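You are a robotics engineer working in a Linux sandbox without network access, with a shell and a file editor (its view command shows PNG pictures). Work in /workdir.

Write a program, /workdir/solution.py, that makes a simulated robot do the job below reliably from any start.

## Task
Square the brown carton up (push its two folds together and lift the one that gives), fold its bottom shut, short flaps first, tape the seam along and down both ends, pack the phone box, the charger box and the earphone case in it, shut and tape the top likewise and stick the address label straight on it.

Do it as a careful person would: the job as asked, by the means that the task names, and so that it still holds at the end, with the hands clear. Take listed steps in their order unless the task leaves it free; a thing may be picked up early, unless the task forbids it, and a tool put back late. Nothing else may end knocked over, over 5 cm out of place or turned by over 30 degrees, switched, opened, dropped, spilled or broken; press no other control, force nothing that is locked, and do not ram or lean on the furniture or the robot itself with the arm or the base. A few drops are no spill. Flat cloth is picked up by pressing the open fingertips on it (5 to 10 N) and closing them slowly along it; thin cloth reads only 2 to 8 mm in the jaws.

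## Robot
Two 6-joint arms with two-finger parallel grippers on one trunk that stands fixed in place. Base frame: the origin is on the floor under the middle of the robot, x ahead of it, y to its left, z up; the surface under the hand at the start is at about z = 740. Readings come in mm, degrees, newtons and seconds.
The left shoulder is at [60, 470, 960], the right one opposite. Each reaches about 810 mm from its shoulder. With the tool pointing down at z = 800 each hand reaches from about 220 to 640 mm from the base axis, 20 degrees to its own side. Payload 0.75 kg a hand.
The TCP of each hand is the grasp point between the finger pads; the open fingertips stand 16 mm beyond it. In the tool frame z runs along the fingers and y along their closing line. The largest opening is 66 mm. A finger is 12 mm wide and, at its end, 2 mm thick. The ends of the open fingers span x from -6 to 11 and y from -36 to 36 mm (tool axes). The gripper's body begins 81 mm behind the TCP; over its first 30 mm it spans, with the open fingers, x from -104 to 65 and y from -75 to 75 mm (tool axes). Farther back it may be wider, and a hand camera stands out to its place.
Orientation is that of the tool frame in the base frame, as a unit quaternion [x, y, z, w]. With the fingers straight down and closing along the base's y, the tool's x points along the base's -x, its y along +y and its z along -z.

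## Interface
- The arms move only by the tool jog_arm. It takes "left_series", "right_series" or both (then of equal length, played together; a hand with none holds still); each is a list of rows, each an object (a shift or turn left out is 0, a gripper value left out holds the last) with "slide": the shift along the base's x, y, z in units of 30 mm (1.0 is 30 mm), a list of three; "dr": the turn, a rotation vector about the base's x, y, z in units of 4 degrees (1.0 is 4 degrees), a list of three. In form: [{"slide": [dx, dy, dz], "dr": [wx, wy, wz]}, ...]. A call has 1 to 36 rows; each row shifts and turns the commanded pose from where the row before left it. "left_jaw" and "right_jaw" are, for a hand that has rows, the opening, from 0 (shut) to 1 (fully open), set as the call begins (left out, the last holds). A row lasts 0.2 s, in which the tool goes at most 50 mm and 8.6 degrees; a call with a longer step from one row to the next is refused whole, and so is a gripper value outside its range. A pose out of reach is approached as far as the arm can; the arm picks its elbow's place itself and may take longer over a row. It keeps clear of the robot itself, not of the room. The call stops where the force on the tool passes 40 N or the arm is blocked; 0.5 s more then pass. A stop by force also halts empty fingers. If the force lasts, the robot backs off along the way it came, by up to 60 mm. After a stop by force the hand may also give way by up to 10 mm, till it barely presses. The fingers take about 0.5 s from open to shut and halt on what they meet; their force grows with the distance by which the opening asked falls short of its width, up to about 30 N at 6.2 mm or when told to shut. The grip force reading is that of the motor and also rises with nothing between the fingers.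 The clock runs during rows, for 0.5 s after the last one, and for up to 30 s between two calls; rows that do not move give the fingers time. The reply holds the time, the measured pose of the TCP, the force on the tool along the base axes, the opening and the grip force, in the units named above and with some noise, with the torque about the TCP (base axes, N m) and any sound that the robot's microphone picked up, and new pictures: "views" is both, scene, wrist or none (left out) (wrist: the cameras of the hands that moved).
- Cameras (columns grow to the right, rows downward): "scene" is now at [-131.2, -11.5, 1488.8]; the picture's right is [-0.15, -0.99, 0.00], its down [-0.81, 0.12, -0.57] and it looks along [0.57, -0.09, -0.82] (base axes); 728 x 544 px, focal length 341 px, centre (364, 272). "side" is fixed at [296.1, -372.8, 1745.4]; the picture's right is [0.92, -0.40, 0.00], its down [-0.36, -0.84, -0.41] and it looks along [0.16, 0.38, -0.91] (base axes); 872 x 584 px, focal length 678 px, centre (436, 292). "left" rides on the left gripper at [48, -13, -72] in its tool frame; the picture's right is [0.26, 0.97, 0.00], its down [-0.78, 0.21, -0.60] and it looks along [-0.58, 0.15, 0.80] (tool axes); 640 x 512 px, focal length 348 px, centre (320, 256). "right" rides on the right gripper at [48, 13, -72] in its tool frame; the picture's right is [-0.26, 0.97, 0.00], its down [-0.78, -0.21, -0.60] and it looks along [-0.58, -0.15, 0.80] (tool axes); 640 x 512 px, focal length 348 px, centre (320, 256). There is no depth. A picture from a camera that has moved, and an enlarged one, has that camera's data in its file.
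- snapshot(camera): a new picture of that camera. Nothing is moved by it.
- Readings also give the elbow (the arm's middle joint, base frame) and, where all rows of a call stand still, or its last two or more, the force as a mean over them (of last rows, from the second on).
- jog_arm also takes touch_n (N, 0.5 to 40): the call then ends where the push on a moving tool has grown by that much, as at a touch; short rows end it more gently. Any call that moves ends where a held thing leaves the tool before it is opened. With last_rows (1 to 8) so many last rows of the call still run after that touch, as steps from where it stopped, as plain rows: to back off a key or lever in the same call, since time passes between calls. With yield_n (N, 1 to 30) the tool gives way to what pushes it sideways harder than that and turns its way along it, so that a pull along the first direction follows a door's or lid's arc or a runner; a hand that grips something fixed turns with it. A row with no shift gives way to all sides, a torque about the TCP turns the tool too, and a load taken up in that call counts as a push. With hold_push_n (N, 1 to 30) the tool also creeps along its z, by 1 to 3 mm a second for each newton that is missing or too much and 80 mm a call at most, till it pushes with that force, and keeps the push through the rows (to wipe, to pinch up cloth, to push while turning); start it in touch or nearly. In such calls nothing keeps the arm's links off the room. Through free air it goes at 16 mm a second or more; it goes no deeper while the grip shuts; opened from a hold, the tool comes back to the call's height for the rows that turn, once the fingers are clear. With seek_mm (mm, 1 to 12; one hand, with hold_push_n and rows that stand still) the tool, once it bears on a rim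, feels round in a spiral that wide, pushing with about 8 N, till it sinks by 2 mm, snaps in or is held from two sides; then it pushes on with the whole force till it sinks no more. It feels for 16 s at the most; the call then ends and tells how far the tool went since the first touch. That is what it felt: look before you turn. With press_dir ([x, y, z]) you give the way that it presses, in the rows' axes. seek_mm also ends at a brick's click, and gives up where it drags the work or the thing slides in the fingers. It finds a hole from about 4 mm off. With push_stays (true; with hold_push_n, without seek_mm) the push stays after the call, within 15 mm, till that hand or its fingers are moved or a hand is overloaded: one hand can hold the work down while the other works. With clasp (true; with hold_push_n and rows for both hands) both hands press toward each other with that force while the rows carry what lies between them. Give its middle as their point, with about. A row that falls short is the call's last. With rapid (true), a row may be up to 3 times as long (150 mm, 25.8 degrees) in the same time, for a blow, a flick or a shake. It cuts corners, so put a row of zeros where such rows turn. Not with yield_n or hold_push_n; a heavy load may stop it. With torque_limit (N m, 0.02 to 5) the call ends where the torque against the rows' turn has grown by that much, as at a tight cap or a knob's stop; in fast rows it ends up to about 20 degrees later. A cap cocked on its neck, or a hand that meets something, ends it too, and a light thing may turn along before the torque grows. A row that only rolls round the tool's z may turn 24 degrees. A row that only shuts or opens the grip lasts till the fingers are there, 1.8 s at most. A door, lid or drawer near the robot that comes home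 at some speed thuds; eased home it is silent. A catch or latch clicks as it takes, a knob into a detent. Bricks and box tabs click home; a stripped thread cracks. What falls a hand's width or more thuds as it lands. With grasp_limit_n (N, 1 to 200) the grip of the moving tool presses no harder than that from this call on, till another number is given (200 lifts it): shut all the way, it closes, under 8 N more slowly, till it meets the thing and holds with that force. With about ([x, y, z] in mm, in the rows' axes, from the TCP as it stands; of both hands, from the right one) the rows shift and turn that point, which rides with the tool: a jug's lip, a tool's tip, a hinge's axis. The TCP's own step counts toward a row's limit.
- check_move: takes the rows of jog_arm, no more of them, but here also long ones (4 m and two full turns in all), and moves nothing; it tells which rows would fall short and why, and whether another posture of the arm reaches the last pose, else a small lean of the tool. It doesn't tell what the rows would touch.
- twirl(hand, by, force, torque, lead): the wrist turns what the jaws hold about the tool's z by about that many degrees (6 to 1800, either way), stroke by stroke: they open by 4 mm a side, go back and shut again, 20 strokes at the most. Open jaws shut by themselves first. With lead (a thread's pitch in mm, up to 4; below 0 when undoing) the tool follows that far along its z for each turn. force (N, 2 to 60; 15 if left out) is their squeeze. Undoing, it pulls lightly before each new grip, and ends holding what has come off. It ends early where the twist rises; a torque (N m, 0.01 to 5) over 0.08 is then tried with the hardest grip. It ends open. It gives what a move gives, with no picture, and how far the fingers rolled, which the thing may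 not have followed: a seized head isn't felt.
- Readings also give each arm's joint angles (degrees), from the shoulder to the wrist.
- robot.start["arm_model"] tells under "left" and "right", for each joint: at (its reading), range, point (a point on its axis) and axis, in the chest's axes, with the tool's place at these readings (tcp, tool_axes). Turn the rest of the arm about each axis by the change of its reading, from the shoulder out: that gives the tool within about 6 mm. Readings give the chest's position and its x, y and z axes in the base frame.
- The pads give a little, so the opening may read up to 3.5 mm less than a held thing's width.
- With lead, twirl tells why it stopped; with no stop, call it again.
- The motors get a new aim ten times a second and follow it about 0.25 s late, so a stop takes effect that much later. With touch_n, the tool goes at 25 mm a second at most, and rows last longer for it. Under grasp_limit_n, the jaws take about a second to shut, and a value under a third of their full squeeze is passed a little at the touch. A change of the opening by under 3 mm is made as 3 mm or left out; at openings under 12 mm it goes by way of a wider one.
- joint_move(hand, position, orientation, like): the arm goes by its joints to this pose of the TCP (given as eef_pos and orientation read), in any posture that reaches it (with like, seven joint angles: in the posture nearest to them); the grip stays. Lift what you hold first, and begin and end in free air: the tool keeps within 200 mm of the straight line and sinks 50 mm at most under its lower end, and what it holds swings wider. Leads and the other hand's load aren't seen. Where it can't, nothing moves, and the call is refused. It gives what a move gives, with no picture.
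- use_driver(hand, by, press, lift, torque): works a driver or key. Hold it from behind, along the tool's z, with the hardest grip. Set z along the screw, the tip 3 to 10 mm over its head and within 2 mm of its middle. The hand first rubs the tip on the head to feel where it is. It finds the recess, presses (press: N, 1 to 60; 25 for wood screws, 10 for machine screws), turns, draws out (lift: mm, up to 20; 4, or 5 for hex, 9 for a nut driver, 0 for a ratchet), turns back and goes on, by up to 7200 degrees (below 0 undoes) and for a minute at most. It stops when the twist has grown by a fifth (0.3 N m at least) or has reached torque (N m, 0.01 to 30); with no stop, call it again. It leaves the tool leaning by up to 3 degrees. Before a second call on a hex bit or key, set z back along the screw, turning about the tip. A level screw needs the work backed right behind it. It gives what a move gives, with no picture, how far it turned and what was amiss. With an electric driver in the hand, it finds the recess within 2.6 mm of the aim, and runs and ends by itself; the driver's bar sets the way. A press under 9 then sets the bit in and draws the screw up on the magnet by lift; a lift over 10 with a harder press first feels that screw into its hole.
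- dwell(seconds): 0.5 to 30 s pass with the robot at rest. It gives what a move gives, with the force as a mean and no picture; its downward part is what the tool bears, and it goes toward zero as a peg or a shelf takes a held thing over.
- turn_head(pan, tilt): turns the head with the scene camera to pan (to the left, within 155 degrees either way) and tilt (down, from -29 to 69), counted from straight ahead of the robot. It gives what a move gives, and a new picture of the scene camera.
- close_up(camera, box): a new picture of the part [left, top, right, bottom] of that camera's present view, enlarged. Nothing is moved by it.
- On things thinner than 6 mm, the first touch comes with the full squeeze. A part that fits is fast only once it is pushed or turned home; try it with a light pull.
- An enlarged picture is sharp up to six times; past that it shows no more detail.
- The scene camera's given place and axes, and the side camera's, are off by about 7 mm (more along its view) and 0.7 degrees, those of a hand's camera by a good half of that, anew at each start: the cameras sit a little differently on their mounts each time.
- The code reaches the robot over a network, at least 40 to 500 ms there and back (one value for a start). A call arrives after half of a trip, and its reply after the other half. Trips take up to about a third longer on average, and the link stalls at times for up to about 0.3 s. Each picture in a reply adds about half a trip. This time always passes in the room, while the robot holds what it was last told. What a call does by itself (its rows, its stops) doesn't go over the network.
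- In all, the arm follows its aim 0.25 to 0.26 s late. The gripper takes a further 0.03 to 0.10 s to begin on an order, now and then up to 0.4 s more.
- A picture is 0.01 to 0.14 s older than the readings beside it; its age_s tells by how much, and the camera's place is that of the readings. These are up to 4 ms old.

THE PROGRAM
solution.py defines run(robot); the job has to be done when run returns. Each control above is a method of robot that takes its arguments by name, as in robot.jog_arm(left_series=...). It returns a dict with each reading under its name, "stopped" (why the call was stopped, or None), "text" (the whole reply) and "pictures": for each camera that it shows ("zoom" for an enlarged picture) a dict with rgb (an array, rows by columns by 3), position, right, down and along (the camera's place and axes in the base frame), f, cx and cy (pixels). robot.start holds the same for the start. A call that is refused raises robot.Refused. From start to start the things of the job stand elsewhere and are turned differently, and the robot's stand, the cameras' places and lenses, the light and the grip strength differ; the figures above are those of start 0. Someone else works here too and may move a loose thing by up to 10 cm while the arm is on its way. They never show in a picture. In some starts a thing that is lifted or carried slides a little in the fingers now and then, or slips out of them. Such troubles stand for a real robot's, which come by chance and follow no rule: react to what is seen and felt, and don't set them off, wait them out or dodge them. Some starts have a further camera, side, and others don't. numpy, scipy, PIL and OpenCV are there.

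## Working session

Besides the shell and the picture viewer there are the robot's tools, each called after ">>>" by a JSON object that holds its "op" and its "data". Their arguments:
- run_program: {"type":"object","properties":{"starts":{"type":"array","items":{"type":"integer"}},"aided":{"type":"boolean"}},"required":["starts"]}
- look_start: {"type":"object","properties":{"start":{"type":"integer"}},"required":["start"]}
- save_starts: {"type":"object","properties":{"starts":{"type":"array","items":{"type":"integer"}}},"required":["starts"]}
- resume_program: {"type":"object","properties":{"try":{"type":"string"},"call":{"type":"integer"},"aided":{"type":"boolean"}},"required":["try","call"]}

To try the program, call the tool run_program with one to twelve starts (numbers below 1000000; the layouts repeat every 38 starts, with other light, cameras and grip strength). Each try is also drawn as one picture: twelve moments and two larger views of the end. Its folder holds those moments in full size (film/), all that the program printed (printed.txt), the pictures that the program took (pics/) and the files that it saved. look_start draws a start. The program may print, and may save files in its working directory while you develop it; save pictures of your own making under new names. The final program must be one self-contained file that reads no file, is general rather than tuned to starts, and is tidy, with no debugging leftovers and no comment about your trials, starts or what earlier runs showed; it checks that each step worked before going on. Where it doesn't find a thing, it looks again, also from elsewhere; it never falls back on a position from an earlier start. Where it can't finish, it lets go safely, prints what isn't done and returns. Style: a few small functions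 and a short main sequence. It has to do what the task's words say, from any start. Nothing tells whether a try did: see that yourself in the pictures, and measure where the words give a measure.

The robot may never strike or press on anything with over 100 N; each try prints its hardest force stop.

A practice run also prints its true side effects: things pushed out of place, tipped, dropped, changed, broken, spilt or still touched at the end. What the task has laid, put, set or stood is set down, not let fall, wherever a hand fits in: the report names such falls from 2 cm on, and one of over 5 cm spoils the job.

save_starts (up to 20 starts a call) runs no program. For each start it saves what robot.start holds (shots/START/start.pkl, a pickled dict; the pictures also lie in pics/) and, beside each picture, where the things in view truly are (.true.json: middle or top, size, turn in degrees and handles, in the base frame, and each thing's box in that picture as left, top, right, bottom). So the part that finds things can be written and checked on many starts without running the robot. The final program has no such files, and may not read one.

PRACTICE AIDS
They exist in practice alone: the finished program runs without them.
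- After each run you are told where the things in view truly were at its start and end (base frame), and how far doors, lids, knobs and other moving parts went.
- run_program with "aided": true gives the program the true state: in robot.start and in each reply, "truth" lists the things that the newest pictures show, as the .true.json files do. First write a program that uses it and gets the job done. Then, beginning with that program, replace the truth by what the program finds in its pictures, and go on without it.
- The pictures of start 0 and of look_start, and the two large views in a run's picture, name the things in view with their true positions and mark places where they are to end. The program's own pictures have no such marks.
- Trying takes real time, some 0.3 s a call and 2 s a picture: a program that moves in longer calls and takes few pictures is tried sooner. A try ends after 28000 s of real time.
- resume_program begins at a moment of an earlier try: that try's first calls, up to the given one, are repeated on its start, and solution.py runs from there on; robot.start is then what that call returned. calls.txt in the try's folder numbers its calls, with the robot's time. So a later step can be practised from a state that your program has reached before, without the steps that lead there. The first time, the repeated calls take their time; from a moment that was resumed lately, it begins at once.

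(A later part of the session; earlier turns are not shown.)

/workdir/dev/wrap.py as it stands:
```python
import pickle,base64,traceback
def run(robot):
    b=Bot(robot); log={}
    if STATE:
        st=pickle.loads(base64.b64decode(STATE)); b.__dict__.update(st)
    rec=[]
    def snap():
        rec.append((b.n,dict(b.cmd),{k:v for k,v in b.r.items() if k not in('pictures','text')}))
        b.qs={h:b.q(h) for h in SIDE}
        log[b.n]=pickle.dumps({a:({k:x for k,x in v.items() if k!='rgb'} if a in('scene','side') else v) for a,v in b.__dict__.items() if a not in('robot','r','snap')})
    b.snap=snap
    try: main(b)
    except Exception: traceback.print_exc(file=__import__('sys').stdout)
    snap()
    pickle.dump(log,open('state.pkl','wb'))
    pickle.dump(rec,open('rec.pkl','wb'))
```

```bash
cd /workdir && cat src/scene.py src/square.py
```

```text
# ---------------------------------------------------------------- where things are

# A standing carton: the middle of its upper rim, at the height of the long flaps' hinges, the way of its seam,
# how far it is off square, and how far its upper flaps are folded in, from the side that the seam points to on.
Box = namedtuple('Box', 'top along skew flaps', defaults=(0.0, UPRIGHT))
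SURE = {'phone box': 0.33, 'charger box': 0.33, 'earphone case': 0.28, 'label': 0.33, 'tape gun': 0.3, 'held gun': 0.14, 'carton': 0.22}


class Scene:
    """Where the things of the job were last seen."""

    def __init__(self):
        self.edge = self.mat = self.carton = self.box = self.gun = self.label = None
        self.goods = {}

    @property
    def feeder(self):
        return [self.label, Thing(self.label.centre + 26 * self.label.along, self.label.along, (120, 122, 75))] if self.label else []

    def obstacles(self):
        gun = self.gun and Thing(at_height(self.gun.p + self.gun.R @ vec(-141, 51, 0), TABLE), self.gun.R[:, 0], (307, 125, 58))
        return [thing for thing in (self.carton, gun, *self.feeder, *self.goods.values()) if thing]

    def note(self, name, values):
        centre, along = vec(*values[:2], TABLE), level(values[2])
        if name == 'tape gun':
            self.gun = Pose(centre + GUN_HEIGHT * Z - turn(Z, values[2]) @ GUN_HUB, turn(Z, values[2]))
        elif name == 'label':
            self.label = Thing(centre, along, SIZES[name])
        else:
            self.goods[name] = Thing(centre, along, SIZES[name])

    def note_box(self, box):
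        rise, spread = FLAP * cos(min(map(abs, box.flaps))), -FLAP * sin(min(0, *box.flaps))
        self.box, self.carton = box, Thing(at_height(box.top, TABLE), box.along, (LONG + 8, SHORT + 8 + 2 * spread, box.top[2] - TABLE + rise + 2))


def make_sure(rig, name, point, radius, match_in):
    """Looks, if need be again and from elsewhere, till the views give a good match; gives its values."""
    for views in views_of(rig, point, radius):
        match = match_in(views)
        if match.score > SURE[name]:
            return match.values
    raise Trouble(f'the {name} is nowhere to be seen')


def find(rig, name, near=None):
    """Finds a good, the label or the tape gun: near a place, or wherever such a thing may lie."""
    middle, reach, swing = {'label': ((610, 110), (170, 200), 50), 'tape gun': ((520, -500), (170, 170), 50)}.get(name, ((450, 10), (220, 290), 90))
    if near is not None:
        middle, reach = near[:2], (125, 125)
    rig.scene.note(name, make_sure(rig, name, vec(*middle, TABLE + 30), max(reach) + 110,
                                   lambda views: search(views, KINDS[name], vec(*middle, 0), reach, swing)))


def confirm(rig, arm, name, centre, along):
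    """Looks from a hand at a thing that it is about to take; tells whether it is still there, and notes just where."""
    views = [look(rig, arm.camera)]
    match = locate(views, KINDS[name].model, [vec(*centre[:2], yaw_of(along))], (10, 10), 8, 4, 1)
    if match.score > 0.7 * SURE[name]:
        rig.scene.note(name, match.values)
    return match.score > 0.7 * SURE[name]


def find_flat(rig):
    values = make_sure(rig, 'carton', vec(430, -170, TABLE), 400, lambda views: locate(views, LYING, [vec(420, -180, 90)], (190, 210), 110, 10, 5))
    rig.scene.carton = Thing(vec(*values[:2], TABLE), level(values[2]), (LONG + SHORT, WALL + 2 * FLAP, 12))
    return rig.scene.carton


def find_tube(rig, flat):
    """The lying carton after it was squeezed: the middle of its lower wall, the way to its left fold, and how far it is open."""
    def match_in(views):
        guesses = [vec(*flat.centre[:2], yaw_of(flat.along), opening) for opening in (2, 30, 55, 70, 80, 90, 100)]
        return locate(views, LYING, guesses, (45, 70), 16, 8, 1, vec(10, 10, 5, 8))

    x, y, yaw, opening = make_sure(rig, 'carton', flat.centre + 60 * Z, 290, match_in)
    base = vec(x, y, TABLE) + level(yaw) * SHORT / 2
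    rig.scene.carton = Thing(base, level(yaw), (LONG + 8, WALL + 2 * FLAP, SHORT * sin(opening) + 8))
    return base, level(yaw), opening


def match_box(views, box, reach, swing):
    """The best match of the standing carton, within reach and swing of where it is expected."""
    model, spread = BOTTOM_UP if box.top[2] > TABLE + WALL + FLAP / 2 else TOP_UP, vec(10, 10, 5, 5, 8, 8, 8, 8)
    values = locate(views, model, [vec(*box.top[:2], yaw_of(box.along), box.skew, *box.flaps)], (reach, reach), swing, 7, 2, spread).values
    long, short = np.arange(-42, 91, 4), np.arange(-10, 103, 4)
    for index, options in ((3, values[3] + steps(12, 4)), (5, long), (7, long), (4, short), (6, short)):
        values = tune(views, model, values, index, options)
    return refine(views, model, values, spread)


def find_box(rig, box, reach=28, swing=12):
    """Finds the standing carton, which is expected as given."""
    def match_in(views):
        match = match_box(views, box, reach, swing)
        return match if match.score > 0.3 else max(match, match_box(views, box, 120, 35), key=lambda match: match.score)

    x, y, yaw, skew, *flaps = make_sure(rig, 'carton', box.top - 20 * Z, 190 + reach, match_in)
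    rig.scene.note_box(Box(vec(x, y, box.top[2]), level(yaw), skew, tuple(flaps)))
    return rig.scene.box


def survey(rig):
    rig.retire()
    rig.scene.edge, rig.scene.mat = bare_wood(look(rig, rig.head))
    for name in KINDS:
        find(rig, name)
    find_flat(rig)
# ---------------------------------------------------------------- squaring up

SEAM = level(137)                                                  # how the seam runs while the carton is worked on


def work_spot(scene):
    """Where the carton stands, within reach of both hands, while its bottom is shut."""
    return vec(max(372, scene.edge + 68), -106, TABLE)


def packing_spot(scene):
    x = work_spot(scene)[0]
    return vec(x, -SHOULDER[1] - math.sqrt(638 ** 2 - (x - SHOULDER[0]) ** 2), TABLE)


def flat_goal(scene):
    """Where the flat carton is squared up: on the table, and with room for a hand between it and the tape gun."""
    return vec(max(375, scene.edge + 70), max(-190, (scene.gun.p + scene.gun.R @ GUN_HANDLE)[1] + 340), TABLE)


def ramp(x, *points):
    """Piecewise linear in x, through points given as x, y, x, y, ..."""
    return float(np.interp(x, points[::2], points[1::2]))


def in_step(moments):
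    """A list of {arm: pose} as {arm: list of poses}."""
    return {arm: [moment[arm] for moment in moments] for arm in moments[0]}


def drag_paths(arm, stops):
    """The paths of a hand's fingertips on those points of the flat carton that it reaches at all stops."""
    paths = []
    for length, width in product(np.linspace(-160, 160, 9), np.linspace(-100, 100, 5)):
        points = [centre + along * length + cross(along, Z) * width + 12 * Z for centre, along in stops]
        home = arm.homeward(points[0])
        options = ([Pose(p, leaning(home, lean, x=home)) for p in points] for lean in (12, 25, 34, 41, 47))
        paths += islice((path for path in options if all(pose.p[0] > 290 and arm.reaches(pose) for pose in path)), 1)
    return paths


def plan_drag(rig, flat, goal):
    """Paths for both hands that take the flat carton as far toward its goal as they can; else one for the right hand."""
    def merit(paths):
        points = np.array([[pose.p for pose in path] for path in paths])
        apart = points[0] - points[-1]
        return min(norm(apart[0]), 300) - norm(points[:, 0].mean(0) - flat.centre) - 1000 * (apart[:, 1].min() < 170)

    swing = wrap(90 - yaw_of(flat.along))
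    for arms, part in product((rig.arms, [rig.right]), (1, 0.7, 0.5, 0.3)):
        stops = [(flat.centre + (goal - flat.centre) * s, turn(Z, swing * s) @ flat.along) for s in np.linspace(0, part, 6)]
        best = max(product(*(drag_paths(arm, stops) for arm in arms)), key=merit, default=None)
        if best and (len(arms) == 1 or merit(best) > 0):
            return dict(zip(arms, best))
    raise Trouble('the flat carton is out of reach')


def drag_flat(rig, paths):
    """Slides the flat carton along under the fingertips."""
    rig.swing({arm: arm.raised(path[0], 100) for arm, path in paths.items()}, jaws={arm: 0 for arm in paths})
    rig.move({arm: shifted(path[0], 12 * Z) for arm, path in paths.items()})
    rig.move({arm: shifted(path[0], ZERO, -5 * Z) for arm, path in paths.items()}, speed=8)
    rig.move({arm: [shifted(b, ZERO, 1.6 * (b.p - a.p) / max(norm(b.p - a.p), 4) - 5 * Z) for a, b in zip(path, path[1:])]
              for arm, path in paths.items()}, speed=12)
    rig.move({arm: [path[-1], arm.raised(path[-1], 100)] for arm, path in paths.items()})


def at_folds(rig, corner, along, angle=0.0, tilt=0.0, force=0.0, out=0.0, up=0.0):
    """Both hands at the folds of the tube that is open by angle and stands on its lower corner, tilted."""
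    left = corner + LONG * (along * cos(tilt) + Z * sin(tilt))
    right = corner + SHORT * (Z * sin(angle - tilt) - along * cos(angle - tilt))
    push = force * unit(left - right)
    lean_left, lean_right = ramp(left[2] - TABLE, 5, 29, 45, 48), ramp(angle, 7, 28, 40, 40)
    return {rig.left: Pose(left + along * out + Z * up, leaning(along, lean_left, x=cross(Z, along)), -push * min(1, tilt / 4)),
            rig.right: Pose(right - along * (out + 5) + Z * (up + 3), leaning(-along, lean_right, x=-along), push)}


def squeeze_open(rig, centre, along, hover=0.5):
    """Pushes the folds together, lifting the right one, until the tube is bent well past square."""
    left, right = rig.arms
    corner = centre - along * (LONG - SHORT) / 2
    rig.swing(at_folds(rig, corner, along, out=13, up=90), jaws={left: 0, right: 30})
    rig.reach(at_folds(rig, corner, along, out=13, up=40))
    rig.move(at_folds(rig, corner, along, out=13, up=9), speed=15)
    rig.feel({left: -Z, right: -Z})
    start = Pose(right.pose.p + hover * Z, right.target.R)
    rig.move({right: [start, shifted(start, along * ((left.pose.p - start.p) @ along - LONG - SHORT + 8))]}, speed=6)
    rig.move({right: Pose(right.pose.p, start.R, 10 * along)}, speed=4)
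    errors = {arm: arm.pose.p - pose.p for arm, pose in at_folds(rig, corner, along).items()}
    closed = norm(left.pose.p - right.pose.p)

    def hands(*state, **offsets):
        return {arm: shifted(pose, errors[arm], pose.force) for arm, pose in at_folds(rig, corner, along, *state, **offsets).items()}

    for angle, force in ((3, 13), (7, 14), (7, 26), (15, 15)):
        rig.move({right: hands(angle, 0, force)[right]}, speed=5)
    rig.move(in_step([hands(a, ramp(a, 15, 0, 125, 35), ramp(a, 30, 11, 60, 5)) for a in (22, 30, 50, 70, 90, 110, 128)]), speed=8)
    rig.wait(30)
    rig.move(in_step([hands(120, 22, 2), hands(108, 11), hands(92, 4), hands(85, 2, out=5)]), speed=8)
    rig.move(hands(90, out=40, up=40), speed=12)
    rig.move({arm: shifted(arm.target, vec(0, 50 * arm.side, 150)) for arm in rig.arms})


def stand_on_top_flaps(rig, base, along, spot):
    """Takes the lying tube, whose lower wall has its middle at base, by its upper bottom flap and stands it bottom up."""
    hand, away = rig.right, cross(along, Z)
    pinch = base - away * (WALL / 2 + FLAP - 34) + Z * (SHORT + 1.5 * CARD)
    height = WALL + 2 * FLAP - 34

    def pitched(degrees):
        return frame(away * cos(degrees) - Z * sin(degrees), x=-along)

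    R = pitched(28)
    before = Pose(pinch - 75 * R[:, 2], R)
    rig.swing({hand: shifted(before, 60 * Z)}, jaws={hand: 66})
    rig.reach({hand: before})
    rig.move({hand: Pose(pinch - 8 * Z, R)}, speed=15)
    rig.move({hand: Pose(pinch + 8 * Z, R)}, jaws={hand: 0}, speed=4, rest=2)
    hanging = vec(392, -110, TABLE + height + 30)
    rig.move({hand: [Pose(pinch + (hanging - pinch) * s + Z * 50 * sin(180 * s), pitched(28 + 62 * s))
                     for s in np.linspace(0.1, 1, 10)]}, speed=15)
    start, swing = hanging - away * SHORT / 2, wrap(yaw_of(-SEAM) - yaw_of(along))
    path = [Pose(start + (at_height(spot, start[2]) - start) * s + turn(Z, swing * s) @ away * (SHORT + CARD) / 2,
                 turn(Z, swing * s) @ pitched(90)) for s in np.linspace(0.1, 1, 10)]
    rig.reach({hand: path})
    rig.move({hand: shifted(path[-1], -32 * Z, -Z)}, speed=6)
    rig.grip(hand, 40)
    rig.move({hand: shifted(path[-1], 60 * Z)}, speed=15)
    return Box(at_height(spot, TABLE + FLAP + WALL), SEAM)


def line_flat_up(rig):
    """Brings the flat carton to where it is squared up."""
    goal = flat_goal(rig.scene)
    for _ in range(7):
        flat = rig.scene.carton
        if norm(flat.centre - goal) < 14 and abs(wrap(yaw_of(flat.along) - 90)) < 5:
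            return
        drag_flat(rig, plan_drag(rig, flat, goal))
        find_flat(rig)
    raise Trouble('the flat carton does not slide')


def square_up(rig):
    for _ in range(4):
        line_flat_up(rig)
        flat = rig.scene.carton
        squeeze_open(rig, flat.centre, flat.along)
        base, along, opening = find_tube(rig, flat)
        if opening > 75:
            break
        find_flat(rig)
    else:
        raise Trouble('the carton does not open')
    box = stand_on_top_flaps(rig, base, along, work_spot(rig.scene))
    rig.scene.note_box(box)
    find_box(rig, box, 60, 25)
```

```bash
cd /workdir && cat src/flaps.py src/flip.py
```

```text
# ---------------------------------------------------------------- flaps

SPREAD = -30    # how the long flaps stand while the carton is packed


def hinge_of(box, side):
    """The middle of the hinge of the flap on one side (degrees from the seam), and the way that its wall faces."""
    square, skewed = turn(Z, side) @ box.along, turn(Z, side + box.skew) @ box.along
    if side % 180:
        return box.top + skewed * (SHORT + CARD) / 2, square
    return box.top + square * (LONG + CARD) / 2 - 4 * Z, skewed


def with_flaps(box, angle, *sides):
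    return box._replace(flaps=tuple(angle if 90 * i in sides else flap for i, flap in enumerate(box.flaps)))


def moved_to(box, spot, part=1.0):
    """The carton this part of the way to a spot, and to having its seam run as it should."""
    return box._replace(top=box.top + at_height(spot - box.top, 0) * part,
                        along=turn(Z, wrap(yaw_of(SEAM) - yaw_of(box.along)) * part) @ box.along)


def pinching(box, side, angle, radius, shift, R):
    """A hand round a flap that is folded in by angle; it is shifted along the hinge, and lies as R at the upright flap."""
    hinge, outward = hinge_of(box, side)
    tilt = turn(cross(outward, Z), angle)
    return Pose(hinge + shift + tilt @ Z * radius, tilt @ R)


def on_flap(box, side, angle, radius, R, gap=0.0, moment=0.0):
    """Fingertips on the outside of a flap that is folded in by angle, bearing on it with this moment."""
    hinge, outward = hinge_of(box, side)
    normal = Z * sin(angle) + outward * cos(angle)
    clear = CARD / 2 + 6 * abs(R[:, 0] @ normal) + gap
    return Pose(hinge + (Z * cos(angle) - outward * sin(angle)) * radius + normal * clear, R, -normal * moment / radius)


def flap_grip(rig, box, side, angle, radius=44):
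    """A hand round the flap on one side, as {arm: pose}."""
    arm, way, shift, lean = (rig.left, 0, 72, 38) if side % 180 else (rig.right, 90 + box.skew, -33, 25)
    toward = turn(Z, way) @ box.along
    return {arm: pinching(box, side, angle, radius, toward * shift, leaning(toward, lean, x=toward))}


def bend_flap(rig, box, goal, side, bend):
    """Pinches a flap, draws the carton to its goal, bends the flap in and lets it spring back.

    A fresh crease is so stiff that a push would only skew or shift the carton.
    """
    start = box.flaps[side // 90]
    (arm, above), = flap_grip(rig, box, side, start, 115).items()
    rig.swing({arm: above}, jaws={arm: 60})
    rig.reach(flap_grip(rig, box, side, start), speed=15)
    rig.grip(arm, 0)
    rig.move(in_step([flap_grip(rig, goal, side, angle) for angle in np.linspace(start, bend, 5)]), speed=12, rest=3); flaps(rig,'bent',arm.width)
    rig.move(flap_grip(rig, goal, side, bend / 2), speed=15)
    rig.grip(arm, 30)
    rig.move(in_step([flap_grip(rig, goal, side, bend / 2, 100), flap_grip(rig, goal, side, 15, 125)]))


def break_creases(rig, spot, *sides):
    """Bends these flaps in till they stay a little that way, and brings the carton to its spot."""
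    for side in sides:
        for _ in range(3):
            box, bend = rig.scene.box, 50 if side % 180 else 58
            if box.flaps[side // 90] > 13:
                break
            bend_flap(rig, box, moved_to(box, spot), side, bend)
            find_box(rig, with_flaps(moved_to(box, spot), bend / 2, side))
        else:
            raise Trouble('a flap does not bend')


def on_short_flap(box, arm, angle, radius, twist=0.0, **bearing):
    R = leaning(box.along * arm.side, ramp(angle, 60, 19 + 5 * arm.side, 135, 14, 160, 4), x=turn(Z, twist) @ box.along)
    return on_flap(box._replace(skew=0), 90 - 90 * arm.side, angle, radius, R, **bearing)


def push_short_flaps(rig, box, depths):
    """Folds both short flaps in at once with open fingers, then creases them to these angles, so that they stay down."""
    def hands(angle, radius, **bearing):
        return {arm: on_short_flap(box, arm, min(angle, depth), radius, **bearing) for arm, depth in zip(rig.arms, depths)}

    def creasing(angle, **bearing):
        return hands(angle, 32, twist=-28, **bearing)       # twisted, the hands fit between the long flaps

    rig.swing({arm: arm.raised(pose, 45) for arm, pose in hands(0, 55, gap=15).items()}, jaws={rig.left: 66, rig.right: 66})
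    rig.reach(hands(0, 55, gap=15))
    rig.move(in_step([hands(angle, 55, moment=3.2 * (angle - 15)) for angle in (15, 40, 65, 90)]), speed=12, rest=2); flaps(rig,'level')
    rig.move(in_step([hands(65, 55), hands(40, 55, gap=6)]), speed=15)
    rig.reach(creasing(40, gap=6), jaws={rig.left: 0, rig.right: 0}, rest=2)
    rig.move(in_step([creasing(angle, moment=min(3.2 * (angle - 40), 200)) for angle in (65, 90, 115, 135, max(depths))]), speed=12); flaps(rig,'deep')
    rig.wait(25)
    rig.move(in_step([creasing(135), creasing(110), creasing(70), creasing(45, gap=30)]), speed=15)


def fold_short_flaps(rig, spot, rests):
    """A crease springs back to six tenths of its deepest bend; the short flaps must rest low, or the long ones jam on them."""
    def lacking():
        return np.subtract(rests, rig.scene.box.flaps[::2])

    depths = np.divide(rests, 0.6) + 8
    for _ in range(4):
        if lacking().max() < 0:
            break
        break_creases(rig, spot, 0, 180)
        push_short_flaps(rig, rig.scene.box, depths)
        find_box(rig, with_flaps(rig.scene.box._replace(skew=0), 92, 0, 180))
        depths = depths + np.clip(lacking() / 0.6 + 4, -10, 10)
    if lacking().max() > 4:
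        raise Trouble('the short flaps do not stay down')


def on_long_flap(box, arm, angle, gap=0.0, moment=0.0):
    """Shut fingers on the long flap of this hand."""
    toward = unit(cross(box.along, Z) + box.along) * arm.side
    radius = ramp(angle, 30, 52, 54, 63, 70, 63, 90, 54)
    return on_flap(box, 180 + 90 * arm.side, angle, radius, leaning(toward, 55, x=toward), gap, moment)


def push_long_flaps(rig, *arms):
    """Folds in the long flaps of these hands against the spring of their creases, and leaves the hands pressing on them."""
    box = rig.scene.box
    rests = {arm: box.flaps[2 + arm.side] for arm in arms}

    def hands(angle, gap=0.0):
        return {arm: on_long_flap(box, arm, angle, gap, np.clip(10 * (angle - rest), 0, 320)) for arm, rest in rests.items()}

    start = min(rests.values())
    rig.swing(hands(start - 25, 35), jaws={arm: 0 for arm in arms})
    rig.reach(hands(start - 15, 10)); flaps(rig,'before')
    for angles in np.array_split(np.arange(90, start, -12)[::-1], 3): rig.move(in_step([hands(angle) for angle in angles]), speed=12); flaps(rig,angles[-1])
    rig.wait(10)


def across_seam(box):
    """The left hand's open fingers on both long flaps."""
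    return Pose(box.top + box.along * 58 + 6 * Z, leaning(box.along, 45, x=box.along))


def press_on(rig, pose, opening):
    """Takes the left hand off where it is, and holds the flaps down with it at this pose."""
    left = rig.left
    rig.move({left: [shifted(left.target, ZERO), shifted(left.target, 30 * Z)]}, speed=15)
    rig.swing({left: shifted(pose, 75 * Z)}, jaws={left: opening})
    rig.reach({left: shifted(pose, 60 * Z)})
    rig.move({left: [shifted(pose, ZERO, -4 * Z), shifted(pose, ZERO, -15 * Z)]}, speed=10)


def hold_shut(rig):
    """Lets the left hand take both long flaps over, which frees the right one."""
    (left, right), box = rig.arms, find_box(rig, rig.scene.box._replace(flaps=SHUT))
    rig.move({left: [on_long_flap(box, left, angle, gap) for angle, gap in ((70, 0), (50, 5), (55, 25))]}, speed=15)
    press_on(rig, across_seam(box), 66); flaps(rig,'across')
    rig.move({right: [on_long_flap(box, right, 90), on_long_flap(box, right, 70, 70)]})
    if min(find_box(rig, box._replace(flaps=SHUT)).flaps[1::2]) < 76:
        raise Trouble('the long flaps do not shut')


def fold_bottom(rig):
    spot = work_spot(rig.scene)
    fold_short_flaps(rig, spot, (91, 91))
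    break_creases(rig, spot, 270, 90)
    push_long_flaps(rig, *rig.arms)
    hold_shut(rig)


def fold_top(rig):
    """The long flaps go in one by one: the goods leave the right short flap too high for them unless it is held down."""
    left, right = rig.arms

    def holding(angle, **bearing):
        return {right: on_short_flap(rig.scene.box._replace(top=rig.scene.box.top + cross(Z, SEAM) * 30), right, angle, 45, **bearing)}

    fold_short_flaps(rig, work_spot(rig.scene), (91, 73))
    rig.swing(holding(70, gap=60))
    rig.reach(holding(70, gap=15))
    rig.move(holding(97, moment=40), speed=10); flaps(rig,'held')
    break_creases(rig, rig.scene.box.top, 270)
    push_long_flaps(rig, left)
    rig.move({left: left.target._replace(force=-11 * Z)})
    rig.move(holding(70, gap=90))
    find_box(rig, with_flaps(rig.scene.box, 90, 270))
    push_long_flaps(rig, right)
    hold_shut(rig)


def spread_long_flaps(rig):
    """Draws the open carton to where it is packed and bends both long flaps out, to make room for a hand."""
    def pose(arm, where, angle=0, radius=44):
        toward = where.along * arm.side
        return pinching(where, 180 + 90 * arm.side, angle, radius, toward * 25, leaning(toward, 25, x=where.along))

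    box, spot = rig.scene.box, packing_spot(rig.scene)
    goal = moved_to(box, spot)
    for arm, where in ((rig.right, box), (rig.left, goal)):
        rig.swing({arm: pose(arm, where, 0, 115)}, jaws={arm: 60})
        rig.reach({arm: pose(arm, where)}, speed=15)
        rig.grip(arm, 0)
        rig.reach({arm: [pose(arm, moved_to(where, spot, part)) for part in np.linspace(0.1, 1, 10)]}, speed=12); flaps(rig,'drawn')
    rig.move({arm: [pose(arm, goal, angle) for angle in np.linspace(-10, -62, 5)] for arm in rig.arms}, speed=12, rest=10); flaps(rig,'bent')
    rig.move({arm: pose(arm, goal, SPREAD) for arm in rig.arms}, speed=15)
    rig.move({arm: arm.target for arm in rig.arms}, jaws={arm: 30 for arm in rig.arms}, rest=3)
    rig.move({arm: [pose(arm, goal, SPREAD, 100), pose(arm, goal, -15, 135)] for arm in rig.arms})
    if max(find_box(rig, with_flaps(goal, SPREAD, 90, 270)).flaps[1::2]) > -15:
        raise Trouble('the long flaps do not stay spread')
# ---------------------------------------------------------------- turning over

FORK = 44.0     # the opening with which a hand takes an upright edge of the carton


def turn_over(rig):
    """Takes the carton by two opposite upright edges, rolls it over their diagonal and sets it down again."""
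    box = rig.scene.box
    far = cross(box.along, Z)
    corner, bisector = box.along * (LONG / 2 + CARD) + far * (SHORT / 2 + CARD), unit(box.along + far)
    start, high, end = box.top[2] - 58, TABLE + 225, TABLE + 60

    def hands(height, part, force=0.0, out=0.0):
        R, pitch = turn(corner, -180 * part), ramp(part, 0, 28, 1, -35)
        return {arm: Pose(at_height(box.top, height) + R @ (corner - bisector * (FORK / 2 - out)) * arm.side,
                          R @ frame(-unit(corner) * arm.side * cos(pitch) - Z * sin(pitch), x=Z), -R @ unit(corner) * arm.side * force)
                for arm in rig.arms}

    rig.swing(hands(start + 40, 0, out=60), jaws={arm: FORK for arm in rig.arms})
    rig.reach(hands(start, 0, out=15)); rig.show('near')
    rig.move(in_step([hands(start, 0), hands(start, 0, 7)]), speed=6, rest=2); fsee(rig,'clasp')
    rig.move(in_step([hands(high, part, 7) for part in np.linspace(0, 1, 13)] + [hands(end + 20, 1, 7)]), speed=12); fsee(rig,'low')
    rig.move(hands(end - 4, 1, 7), speed=6); fsee(rig,'down')
    rig.move(in_step([hands(end, 1), hands(end + 5, 1, out=45), hands(end + 120, 1, out=70)]), speed=12); fsee(rig,'free')
    box = Box(at_height(box.top, TABLE + CARD / 2 + WALL), turn(corner, 180) @ box.along)
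    rig.scene.note_box(box)
    find_box(rig, box, 40, 16)
```

```bash
cd /workdir && cat src/tape.py; cat x/m1.py; cat x/wrap.py x/util.py
```

```text
# ---------------------------------------------------------------- taping

GUN_WEIGHT, ROLLER, LEG = 5.0, 12.0, 52.0
GUN_GRIP, GUN_LEAN = GUN_HANDLE + 48 * X, 42
GUN_BALLS = [(vec(-8, 8, 0), 32), (GUN_HUB, 60)]
END_WALL = LONG / 2 + CARD + ROLLER


def raised_gun(gun, angle):
    """The gun with its handle raised by angle and swung round, its roller still on the table."""
    R = turn(Z, 0.6 * angle) @ gun.R @ turn(Y, angle)
    return Pose(gun.p + gun.R[:, 0] * -1.4 * angle + Z * (8 * sin(angle) + GUN_HEIGHT * (cos(angle) - 1)), R)


def gun_lift(arm, gun):
    """The fingertips' path from round the handle of the lying gun till it stands steeply.

    Held out flat, the gun would droop in the jaws; this way it turns in them only till the hand's angle suits the stroke.
    """
    def fingertips(angle, roll, lean):
        p, R, _ = raised_gun(gun, angle)
        hand = R @ turn(X, roll) @ frame(X * sin(lean) - Z * cos(lean), y=-Y)
        return Pose(p + R @ (GUN_GRIP - 3 * Z) + hand @ FINGERTIPS.p, hand)

    for roll, lean in product((0, 4, 8, 12), (30, 26, 22, 34)):
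        path = [fingertips(angle, roll, min(lean + angle, GUN_LEAN)) for angle in range(0, 71, 10)]
        if all(map(arm.reaches, path)):
            break
    return path


def take_gun(rig):
    """Picks the tape gun up; gives how it lay, and the path along which it was raised."""
    hand = rig.right
    for _ in range(4):
        gun = rig.scene.gun
        rig.swing({hand: hand.raised(shifted(gun_lift(hand, gun)[0], 110 * X), 170)}, jaws={hand: 66})
        if confirm(rig, hand, 'tape gun', gun.p + gun.R @ GUN_HUB, gun.R[:, 0]):
            gun, (grip, *path) = rig.scene.gun, gun_lift(hand, rig.scene.gun)
            rig.swing({hand: shifted(grip, 30 * Z - 80 * grip.R[:, 2])})
            rig.reach({hand: shifted(grip, -50 * grip.R[:, 2])})
            rig.reach({hand: grip}, speed=15)
            rig.grip(hand, 0); rig.show('gripped',hand)
            if abs(hand.width - 21) < 6:
                rig.scene.gun = None
                rig.move({hand: path}, speed=10)
                hand.hold(shifted(raised_gun(gun, 70), -hand.lag()), GUN_WEIGHT, GUN_BALLS)
                rig.move({hand: hand.raised(hand.target, 60)})
                return gun, [grip, *path]
            let_go_of_gun(rig, grip)
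        find(rig, 'tape gun', gun.p + gun.R @ GUN_HUB)
    raise Trouble('the tape gun cannot be picked up')


def let_go_of_gun(rig, grip):
    rig.grip(rig.right, 66)
    rig.move({rig.right: [shifted(grip, -70 * grip.R[:, 2]), shifted(grip, 80 * Z - 110 * grip.R[:, 2])]})


def return_gun(rig, gun, path):
    hand = rig.right
    rig.swing({hand: hand.raised(hand.holding_at(path[-1]), 40)})
    hand.release()
    rig.move({hand: path[::-1]}, speed=10, rest=2)
    rig.scene.gun = gun
    let_go_of_gun(rig, path[0])


def slipped(gun, values):
    """The held gun's pose after it has turned about the place where it is gripped, and slid."""
    R = gun.R @ rotation(values[:3])
    return Pose(gun.p + gun.R @ (GUN_GRIP + values[3:]) - R @ GUN_GRIP, R)


def match_gun(views, gun):
    def model(values, eye):
        p, R, _ = slipped(gun, values)
        return placed(gun_shape((eye - p) @ R), p, R)

    values = np.zeros(6)
    for index, options in ((1, steps(40, 1)), (2, steps(6, 1)), (3, steps(18, 3)), (1, steps(40, 1))):
        values = tune(views, model, values, index, options)
    return refine(views, model, values, vec(2, 5, 3, 6, 2, 4))


def sight_gun(rig):
    """Looks how the gun sits in the hand: it droops as it is lifted, and may slide."""
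    hand = rig.right
    for _ in range(3):
        views = [look_at(rig, rig.head, hand.pose.p + hand.pose.R @ GUN_HUB, 200), look(rig, rig.left.camera)]
        match = match_gun(views, hand.pose)
        if match.score > SURE['held gun']:
            hand.hold(slipped(hand.pose, match.values), GUN_WEIGHT, GUN_BALLS)
            return
    raise Trouble('the tape gun is not in the hand')


def beside_seam(box):
    """The left hand's shut fingers on the far long flap, clear of the gun."""
    far = cross(box.along, Z)
    toward = unit(far + 0.7 * box.along)
    return Pose(box.top + far * 52 + box.along * 20 + 6 * Z, leaning(toward, 45, x=toward))


class Stroke:
    """The roller's run over a carton: up one end wall, along the seam and down the other."""

    def __init__(self, rig, box, press):
        self.rig, self.press, self.aside = rig, press, 0.0
        self.axes = np.c_[box.along, cross(Z, box.along), Z]
        self.origin = box.top + Z * CARD / 2

    def pose(self, along, up, tilt, ahead=0.0, down=0.0):
        """The roller this far along the seam and above the shut flaps, the handle tilted forward, pressing."""
        R = self.axes @ frame(Y, x=-Z * cos(tilt) - X * sin(tilt))
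        return Pose(self.origin + self.axes @ vec(along, self.aside, up), R, self.axes @ vec(ahead, 0, -down))

    def place(self):
        """Where the roller is: along the seam, across it and above the flaps."""
        return (self.rig.right.pose.p - self.origin) @ self.axes

    def go(self, *stops):
        """Moves through some stops; tells what was heard."""
        self.rig.heard.clear()
        self.rig.move({self.rig.right: [self.pose(*stop) for stop in stops]}, speed=10); gsee(self.rig,np.round(stops[-1]),self.rig.scene.box)
        return self.rig.heard

    def roll(self, along):
        """Rolls on along the top; the roller runs where it points, so it is steered back to the seam."""
        self.aside = float(np.clip(self.aside - 0.7 * self.place()[1], -18, 18))
        self.go((along, ROLLER, ramp(along, -95, -25, -50, 0, 20, 15, 100, 42), 1, self.press))

    def lay(self, *places):
        for along in places:
            self.origin = self.origin + Z * 0.8 * (self.place()[2] - ROLLER)
            self.roll(along)

    def climb(self):
        """Lays the first leg, rolls over the edge and lays half of the seam."""
        press = 0.85 * self.press
        self.rig.reach({self.rig.right: [self.pose(-END_WALL - 27, -LEG, -40), self.pose(-END_WALL - 15, -LEG, -46)]})
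        self.go((-END_WALL, -LEG, -46), (-END_WALL, -LEG, -46, press))
        self.origin = self.origin + self.axes[:, 0] * (self.place()[0] + END_WALL)
        self.go((-END_WALL, -25, -44, press), (-END_WALL, -8, -35, press))
        wall = self.place()[0]
        for up in range(-2, 26, 3):
            self.go((-END_WALL, up, -35, ramp(up, -2, press, 4, 5)))
            if self.place()[0] > wall + 9:
                break
        self.lay(*(along for along in (-95, -70, -45, -15) if along > self.place()[0]))

    def finish(self):
        """Rolls on till the roller drops over the far edge, lays the second leg and cuts the tape."""
        press = 0.85 * self.press
        self.lay(15, 45, 72, 95)
        for along in range(101, 170, 6):
            self.roll(along)
            if self.place()[2] < ROLLER - 7:
                break
        self.aside = 0.0
        self.go((END_WALL + 5, -4, 48, 0, 1), (END_WALL + 3, -18, 53))
        self.go((END_WALL, -18, 53, -press, 1))
        wall = self.place()[0]
        self.go((wall, -LEG, 53, -press))
        for tilt in range(46, 28, -4):
            if 'snap' in self.go((wall, -LEG, tilt, -press)):
                break
        self.go((wall + 10, -LEG, tilt), (wall + 26, -LEG, 32), (wall + 24, 0, 30), (wall + 5, 38, 18))


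def tape_seam(rig, press):
    """Tapes the seam that the left hand holds shut, and lays the gun back."""
    (left, right), box = rig.arms, rig.scene.box
    stroke = Stroke(rig, box, press)
    gun, path = take_gun(rig)
    rig.swing({right: stroke.pose(-146, 32, -12)})
    sight_gun(rig)
    rig.move({right: stroke.pose(-150, 15, -24)})
    sight_gun(rig)
    stroke.climb()
    press_on(rig, beside_seam(box), 0)
    stroke.finish()
    rig.move({left: shifted(left.target, 80 * Z)})
    rig.retire(left)
    return_gun(rig, gun, path)


def shows_tape(view, points, across):
    """Whether all the points are more orange than the card to both sides of them."""
    rows = np.array([[point + across * aside for aside in (-50, -38, -12, 12, 38, 50)] for point in points])
    shade = cv2.GaussianBlur(np.log(view.rgb + np.float32(12)) @ np.float32((1, 0, -1)), (0, 0), 1.5)
    shades = cv2.remap(shade, np.float32(view.pixels(rows)), None, cv2.INTER_LINEAR)
    contrast = shades[:, 2:4].min(1) - np.median(shades[:, [0, 1, 4, 5]], axis=1); pr('   tape',contrast*100)
    return contrast.min() > 0.2


def is_taped(rig):
    """Looks whether the flaps stay shut, with tape along the seam and down both ends."""
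    box = find_box(rig, rig.scene.box)
    across = cross(Z, box.along)
    if min(box.flaps[1::2]) < 80:
        return False
    seen = [shows_tape(look_at(rig, rig.head, box.top, 150), [box.top + box.along * x for x in steps(102, 13)], across)]
    for arm in rig.arms:
        end = box.top + box.along * arm.side * (LONG / 2 + CARD)
        rig.swing({arm: arm.camera.aiming(end + unit(box.along * arm.side + arm.homeward(end)) * 170 + 110 * Z, end - 25 * Z)}, jaws={arm: 66})
        seen.append(shows_tape(look(rig, arm.camera), [end - Z * depth for depth in (12, 22, 32)], across))
        rig.retire(arm)
    return all(seen)


def seal(rig, fold):
    """Shuts the upper flaps by means of fold, and tapes them."""
    for press in (9, 11, 12):
        if min(rig.scene.box.flaps[1::2]) < 80:
            fold(rig)
        else:
            press_on(rig, across_seam(rig.scene.box), 66)
        tape_seam(rig, press)
        if is_taped(rig):
            return
    raise Trouble('the tape does not stick')
def seal_bottom(b): seal(b,fold_bottom)
def seal_top(b): seal(b,fold_top)
def main(b): steps_of(b,calibrate,survey,clear_the_way,line_flat_up,clear_the_way,square_up,seal_bottom,turn_over,spread_long_flaps,pack,seal_top,stick_label)
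np.set_printoptions(precision=1,suppress=True,linewidth=220)
class DevRig(Rig):
    def __init__(s,robot):
        s.T={}; s.n=0; s.log={}; s.rec=[]; s.dev={}; s.gauge=ZERO; s.last=None
        Rig.__init__(s,robot)
    def read(s,r):
        if 'left_width' in r: s.r={k:v for k,v in r.items() if k not in('pictures','truth')}
        for t in r.get('truth') or []: s.T[t['name'].replace('brown carton ','')]=t
        for l in r['text'].split('\n'):
            if l.startswith('heard'): s.dev.setdefault('news',[]).append(l[7:])
            if l.startswith('heard') and 'rip' not in l or 'out of reach' in l: print('TEXT',s.n,l[:200])
        if r.get('stopped'): print('STOP',s.n,r['stopped'][:110])
        return Rig.read(s,r)
    def snap(s):
        f=io.BytesIO(); Pk(f).dump({a:v for a,v in s.__dict__.items() if a not in('robot','log','rec','last')}); s.log[s.n]=f.getvalue()
    def call(s,c,**k):
        if c!='jog_arm': s.snap()
        s.n+=1; r=Rig.call(s,c,**k)
        s.rec.append((s.n,[(a.goal,a.joints,a.aim,a.force,a.way,a.leads) for a in s.arms]))
        return r
    def play(s,*a,**k):
        s.snap(); Rig.play(s,*a,**k)
    def F(s,a): return vec(*s.r[a.name+'_wrist_force'])
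    def show(s,tag='',*arms):
        if 'DRY' not in globals(): pr(' ',s.n,tag,*[x for a in arms or s.arms for x in(a.name[0],a.pose.p,'lag',a.lag(),s.F(a),a.width)])
    def zoom(s,P,h): 
        if 'DRY' not in globals(): look_at(s,s.head,P,h)
class Pk(pickle.Pickler):
    def persistent_id(s,o): return o.shape if isinstance(o,np.ndarray) and o.ndim==3 and o.size>1e5 else None
class Unp(pickle.Unpickler):
    def persistent_load(s,shape): return np.broadcast_to(np.uint8(0),shape)
    def find_class(s,m,n): return globals()[n] if m.split('.')[0] not in('numpy','builtins','collections','copyreg') else super().find_class(m,n)
def run(robot):
    import types
    sys.modules.setdefault(Arm.__module__,types.ModuleType(Arm.__module__))
    for k,v in list(globals().items()):
        if isinstance(v,type) and v.__module__==Arm.__module__: setattr(sys.modules[Arm.__module__],k,v)
    b=DevRig(robot); DEV[:]=[b]
    if STATE:
        b.__dict__.update(Unp(io.BytesIO(base64.b64decode(STATE))).load())
        for a in b.arms: a.__dict__.setdefault("cargo",[])
    out=sys.stdout
    if 'DRY' not in globals(): sys.stdout=open('log.txt','w',buffering=1)
    try: main(b)
    except Exception as e:
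        if 'DRY' in globals(): raise
        print('FAIL',b.n,repr(e)[:120],where(e)); b.show('end')
    sys.stdout=out
    if 'DRY' not in globals():
        b.snap(); pickle.dump(b.log,open('state.pkl','wb')); pickle.dump(b.rec,open('rec.pkl','wb'))
        L=open('log.txt').read().split('\n'); print('\n'.join(L[-30:] if STATE else [l for l in L if l.startswith(('FAIL','STOP','RETRY'))]+L[-3:]))
def where(e): return ' < '.join(f'{f.name}:{f.lineno}' for f in traceback.extract_tb(e.__traceback__)[:0:-1] if f.name not in('<lambda>','play','call','steps_of','main'))
from scipy.optimize import least_squares
import pickle,base64,traceback,sys,io,time
DEV=[]
def tv(x): return np.array(x,float)
def fmt(x):
    if isinstance(x,(np.ndarray,tuple,list)): return '['+' '.join(fmt(v) for v in x)+']'
    return str(round(x)) if isinstance(x,(float,np.floating)) else str(x)
def pr(*a): print(' '.join(map(fmt,a)))
def true_flat(b):
    w=b.T['back wall']; a=level(yaw_of(w['axis'])-90)
    return at_height(tv(w['centre'])+a*75,TABLE),a
def true_box(b):
    c=b.T['brown carton']; f=tv(c['centre']); t=level(c['yaw']); th=b.T['left wall']['now']
    w=cross(Z,t); s=np.sign((tv(b.T['back wall']['centre'])-f)@w)
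    m=f+s*w*76.6*sin(th)+t*75*cos(th)
    if t@(b.scene.box.along if b.scene.box else vec(-.3,1,0))<0: t=-t
    return at_height(m,TABLE),t,cross(Z,t)
def true_flaps(b):
    c,t,w=true_box(b); end='bottom' if b.T['left bottom flap']['pivot'][2]>b.T['left top flap']['pivot'][2] else 'top'
    F=[b.T[f'{h} {end} flap'] for h in('left','right','front','back') if f'{h} {end} flap' in b.T]
    return [max(F,key=lambda f:unit(at_height(tv(f['pivot'])-c,0))@d)['now'] for d in(t,w,-t,-w)]
def flaps(b,tag='',*a):
    if 'DRY' in globals() or not b.T: return
    c,t,w=true_box(b); pr(' ',b.n,tag,true_flaps(b),'th',b.T['left wall']['now'],(c+b.gauge)[:2],yaw_of(t),*a,*[x for a in b.arms if a.pose.p[2]<1000 for x in(a.name[0],np.c_[t,w,Z].T@a.lag(),norm(b.F(a)))])
TN={'label':'address label','tape gun':'blue tape gun'}
def true_thing(T,k):
    t=T[TN.get(k,k)]; L,W,H=t['size']; return Thing(at_height(t['centre'],TABLE),level(t['yaw']+90*(W>L)),SIZES.get(k))
def true_scene(T):
    class B: pass
    B.T=T; lead=T.get('yellow test lead',{'centre':[325,386]})['centre']; s=Scene(); s.edge,s.mat=max(235,lead[0]-90),lead[1]-121
    s.goods={k:true_thing(T,k) for k in STOWAGE}; s.label=true_thing(T,'label'); s.carton=Thing(*true_flat(B),(370,248,12))
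    g=T.get('blue tape gun',{'centre':[470,-500,769],'yaw':0}); G=turn(Z,g['yaw']); s.gun=Pose(tv(g['centre'])+G@vec(141.5,-50.5,0),G)
    return s
def true_gun(b,G0):
    t=b.T['blue tape gun']; c=tv(t['centre']); h=tv(t['handles'][0])
    def res(w):
        G=Rotation.from_rotvec(w).as_matrix()@G0; hz=math.hypot(G[0,0],G[1,0])
        return np.r_[c+G@vec(-93.8,-16.9,0)-h,2*(math.degrees(math.acos(np.clip(G[2,2],-1,1)))-t['tilt']),2*hz*wrap(yaw_of(G[:,0])-t['yaw']),w*10]
    G=Rotation.from_rotvec(least_squares(res,np.zeros(3)).x).as_matrix()@G0
    return Pose(c+G@vec(141.5,-50.5,0)+b.gauge,G)
def gsee(b,tag,box,end=None):
    if 'DRY' in globals() or not b.T: return
    h=b.right; g=true_gun(b,h.pose.R); c,t,w=true_box(b); B=np.c_[t,w,Z]; c=c+b.gauge; c0=b.dev.setdefault(round(box.top[2]),c)
    pr(' ',b.n,tag,'r',B.T@(g.p-at_height(c,box.top[2]+2)),'al',yaw_of((-g.R[2,0],-g.R[:,0]@t)),'lag',B.T@h.lag(),'box',(B.T@(c-c0))[:2],' '.join(b.dev.pop('news',[])))
def fsee(b,tag):
    if 'DRY' in globals() or not b.T: return
    c=b.T['brown carton']; pr(' ',b.n,tag,tv(c['centre']),c['yaw'],c['tilt'],*[x for a in b.arms for x in (a.name[0],a.lag(),b.F(a),a.width)])
def psee(b,tag,name,box,arm):
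    if 'DRY' in globals() or not b.T: return
    g=b.T[name]; c,t,w=true_box(b); B=np.c_[t,-w,Z]
    pr(' ',b.n,tag,name[:5],B.T@(tv(g['centre'])-c+TABLE*Z),'tilt',g['tilt'],'box',(B.T@(c+b.gauge-box.top))[:2],true_flaps(b),'lag',B.T@arm.lag(),arm.width)
def lsee(b,tag):
    if 'DRY' in globals() or not b.T: return
    t=b.T['address label']; L=b.left; c,a,w=true_box(b); B=np.c_[a,w,Z]
    pr(' ',b.n,tag,B.T@(tv(t['centre'])-c+TABLE*Z),'yaw',wrap(t['yaw']+90-yaw_of(a),180),'tilt',t['tilt'],t['foot_top_z'],'lag',L.lag(),L.width,*b.dev.pop('news',[]))
def packed(v):
    s=v.shot; return dict(s.picture,rgb=cv2.imencode('.png',v.rgb)[1],cam=s.camera.name,joints=s.joints,width=s.width,limbs=s.limbs)
def keep(b,tag,views,**k):
    if 'DRY' not in globals(): pickle.dump(dict(k,views=[packed(v) for v in views],T=dict(b.T),gauge=b.gauge,errors={c.name:c.errors for c in(b.head,b.left.camera,b.right.camera)}),open(f'v{b.n:03d}_{tag}.pkl','wb'))
def hook(f):
    name=f.__name__[1:]; old=globals()[name]; globals()[name]=lambda *a,**k:f(old,*a,**k)
if 'DRY' not in globals():
    @hook
    def _refine(old,views,*a,**k):
        m=old(views,*a,**k); b=DEV[0]
        if b.last is None or b.last[0] is not views or m.score>b.last[1].score or len(m.values)==8: b.last=views,m
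        return m
    @hook
    def _match_gun(old,views,gun):
        m=old(views,gun); b=DEV[0]; e=[]
        if b.T:
            f=slipped(gun,m.values); g=true_gun(b,f.R); c,t,_=true_box(b); R=turn(Z,wrap(yaw_of(b.scene.box.along)-yaw_of(t))); g=Pose(at_height(b.scene.box.top,TABLE)+R@(g.p-b.gauge-c),R@g.R); e=['e',g.R.T@(f.p-g.p)]
            keep(b,'gun',views,args=(gun,g,0))
        pr(b.n,'gun',m.values,m.score*100,*e); return m
    def thing_err(b,k):
        s=b.scene; t=s.label if k=='label' else s.goods.get(k) or Thing(s.gun.p-s.gun.R@vec(141.5,-50.5,0),s.gun.R[:,0],0)
        if TN.get(k,k) not in b.T: return ''
        g=true_thing(b.T,k); e=at_height(t.centre-g.centre,0)
        if k=='phone box' and not b.gauge.any(): b.gauge=e; pr('gauge',e)
        return np.r_[(e-b.gauge)[:2],wrap(yaw_of(t.along)-yaw_of(g.along),180)]
    @hook
    def _find(old,b,k,near=None):
        try: old(b,k,near)
        except Trouble: keep(b,k[:4],b.last[0]); raise
        e=thing_err(b,k); vs,m=b.last
        if len(e) and abs(e).max()>4 or len(vs)>1 or m.score<SURE[k]+.06: pr(b.n,'find',k,e,m.score*100,len(vs)); keep(b,k[:4],vs)
    @hook
    def _confirm(old,b,arm,k,*a):
        r=old(b,arm,k,*a); pr(b.n,'confirm',k[:4],arm.name[0],r,thing_err(b,k),b.last[1].score*100); keep(b,'c'+k[:4],b.last[0],args=a); return r
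    @hook
    def _find_flat(old,b):
        f=old(b); pr(b.n,'flat',f.centre[:2],yaw_of(f.along),b.last[1].score*100,*(['e',(f.centre-true_flat(b)[0]-b.gauge)[:2],wrap(yaw_of(f.along)-yaw_of(true_flat(b)[1]))] if b.T else [])); return f
    @hook
    def _find_tube(old,b,flat):
        try: r=old(b,flat)
        finally: keep(b,'tube',b.last[0],args=(flat,))
        c=b.T.get('brown carton'); pr(b.n,'tube',r[0][:2],yaw_of(r[1]),r[2],b.last[1].score*100,*(['true',(c['centre']+b.gauge)[:2],c['yaw']+180,b.T['left wall']['now']] if c else [])); return r
    @hook
    def _match_box(old,views,box,*a,**k):
        m=old(views,box,*a,**k); b=DEV[0]; v=m.values; keep(b,'box',views,args=(box,*a)); e=[]
        if b.T: c,t,w=true_box(b); e=['e',(v[:2]-(c+b.gauge)[:2]),wrap(v[2]-yaw_of(t)),'th',b.T['left wall']['now'],v[4:]-true_flaps(b)]
        pr(b.n,'box',v[:2],v[2],v[3],v[4:],m.score*100,*e); return m
def steps_of(b,*fs):
    for f in fs:
        if 'DRY' not in globals(): print(f'== {b.n} {f.__name__} {b.r["time"]:.0f}s')
        f(b)
```

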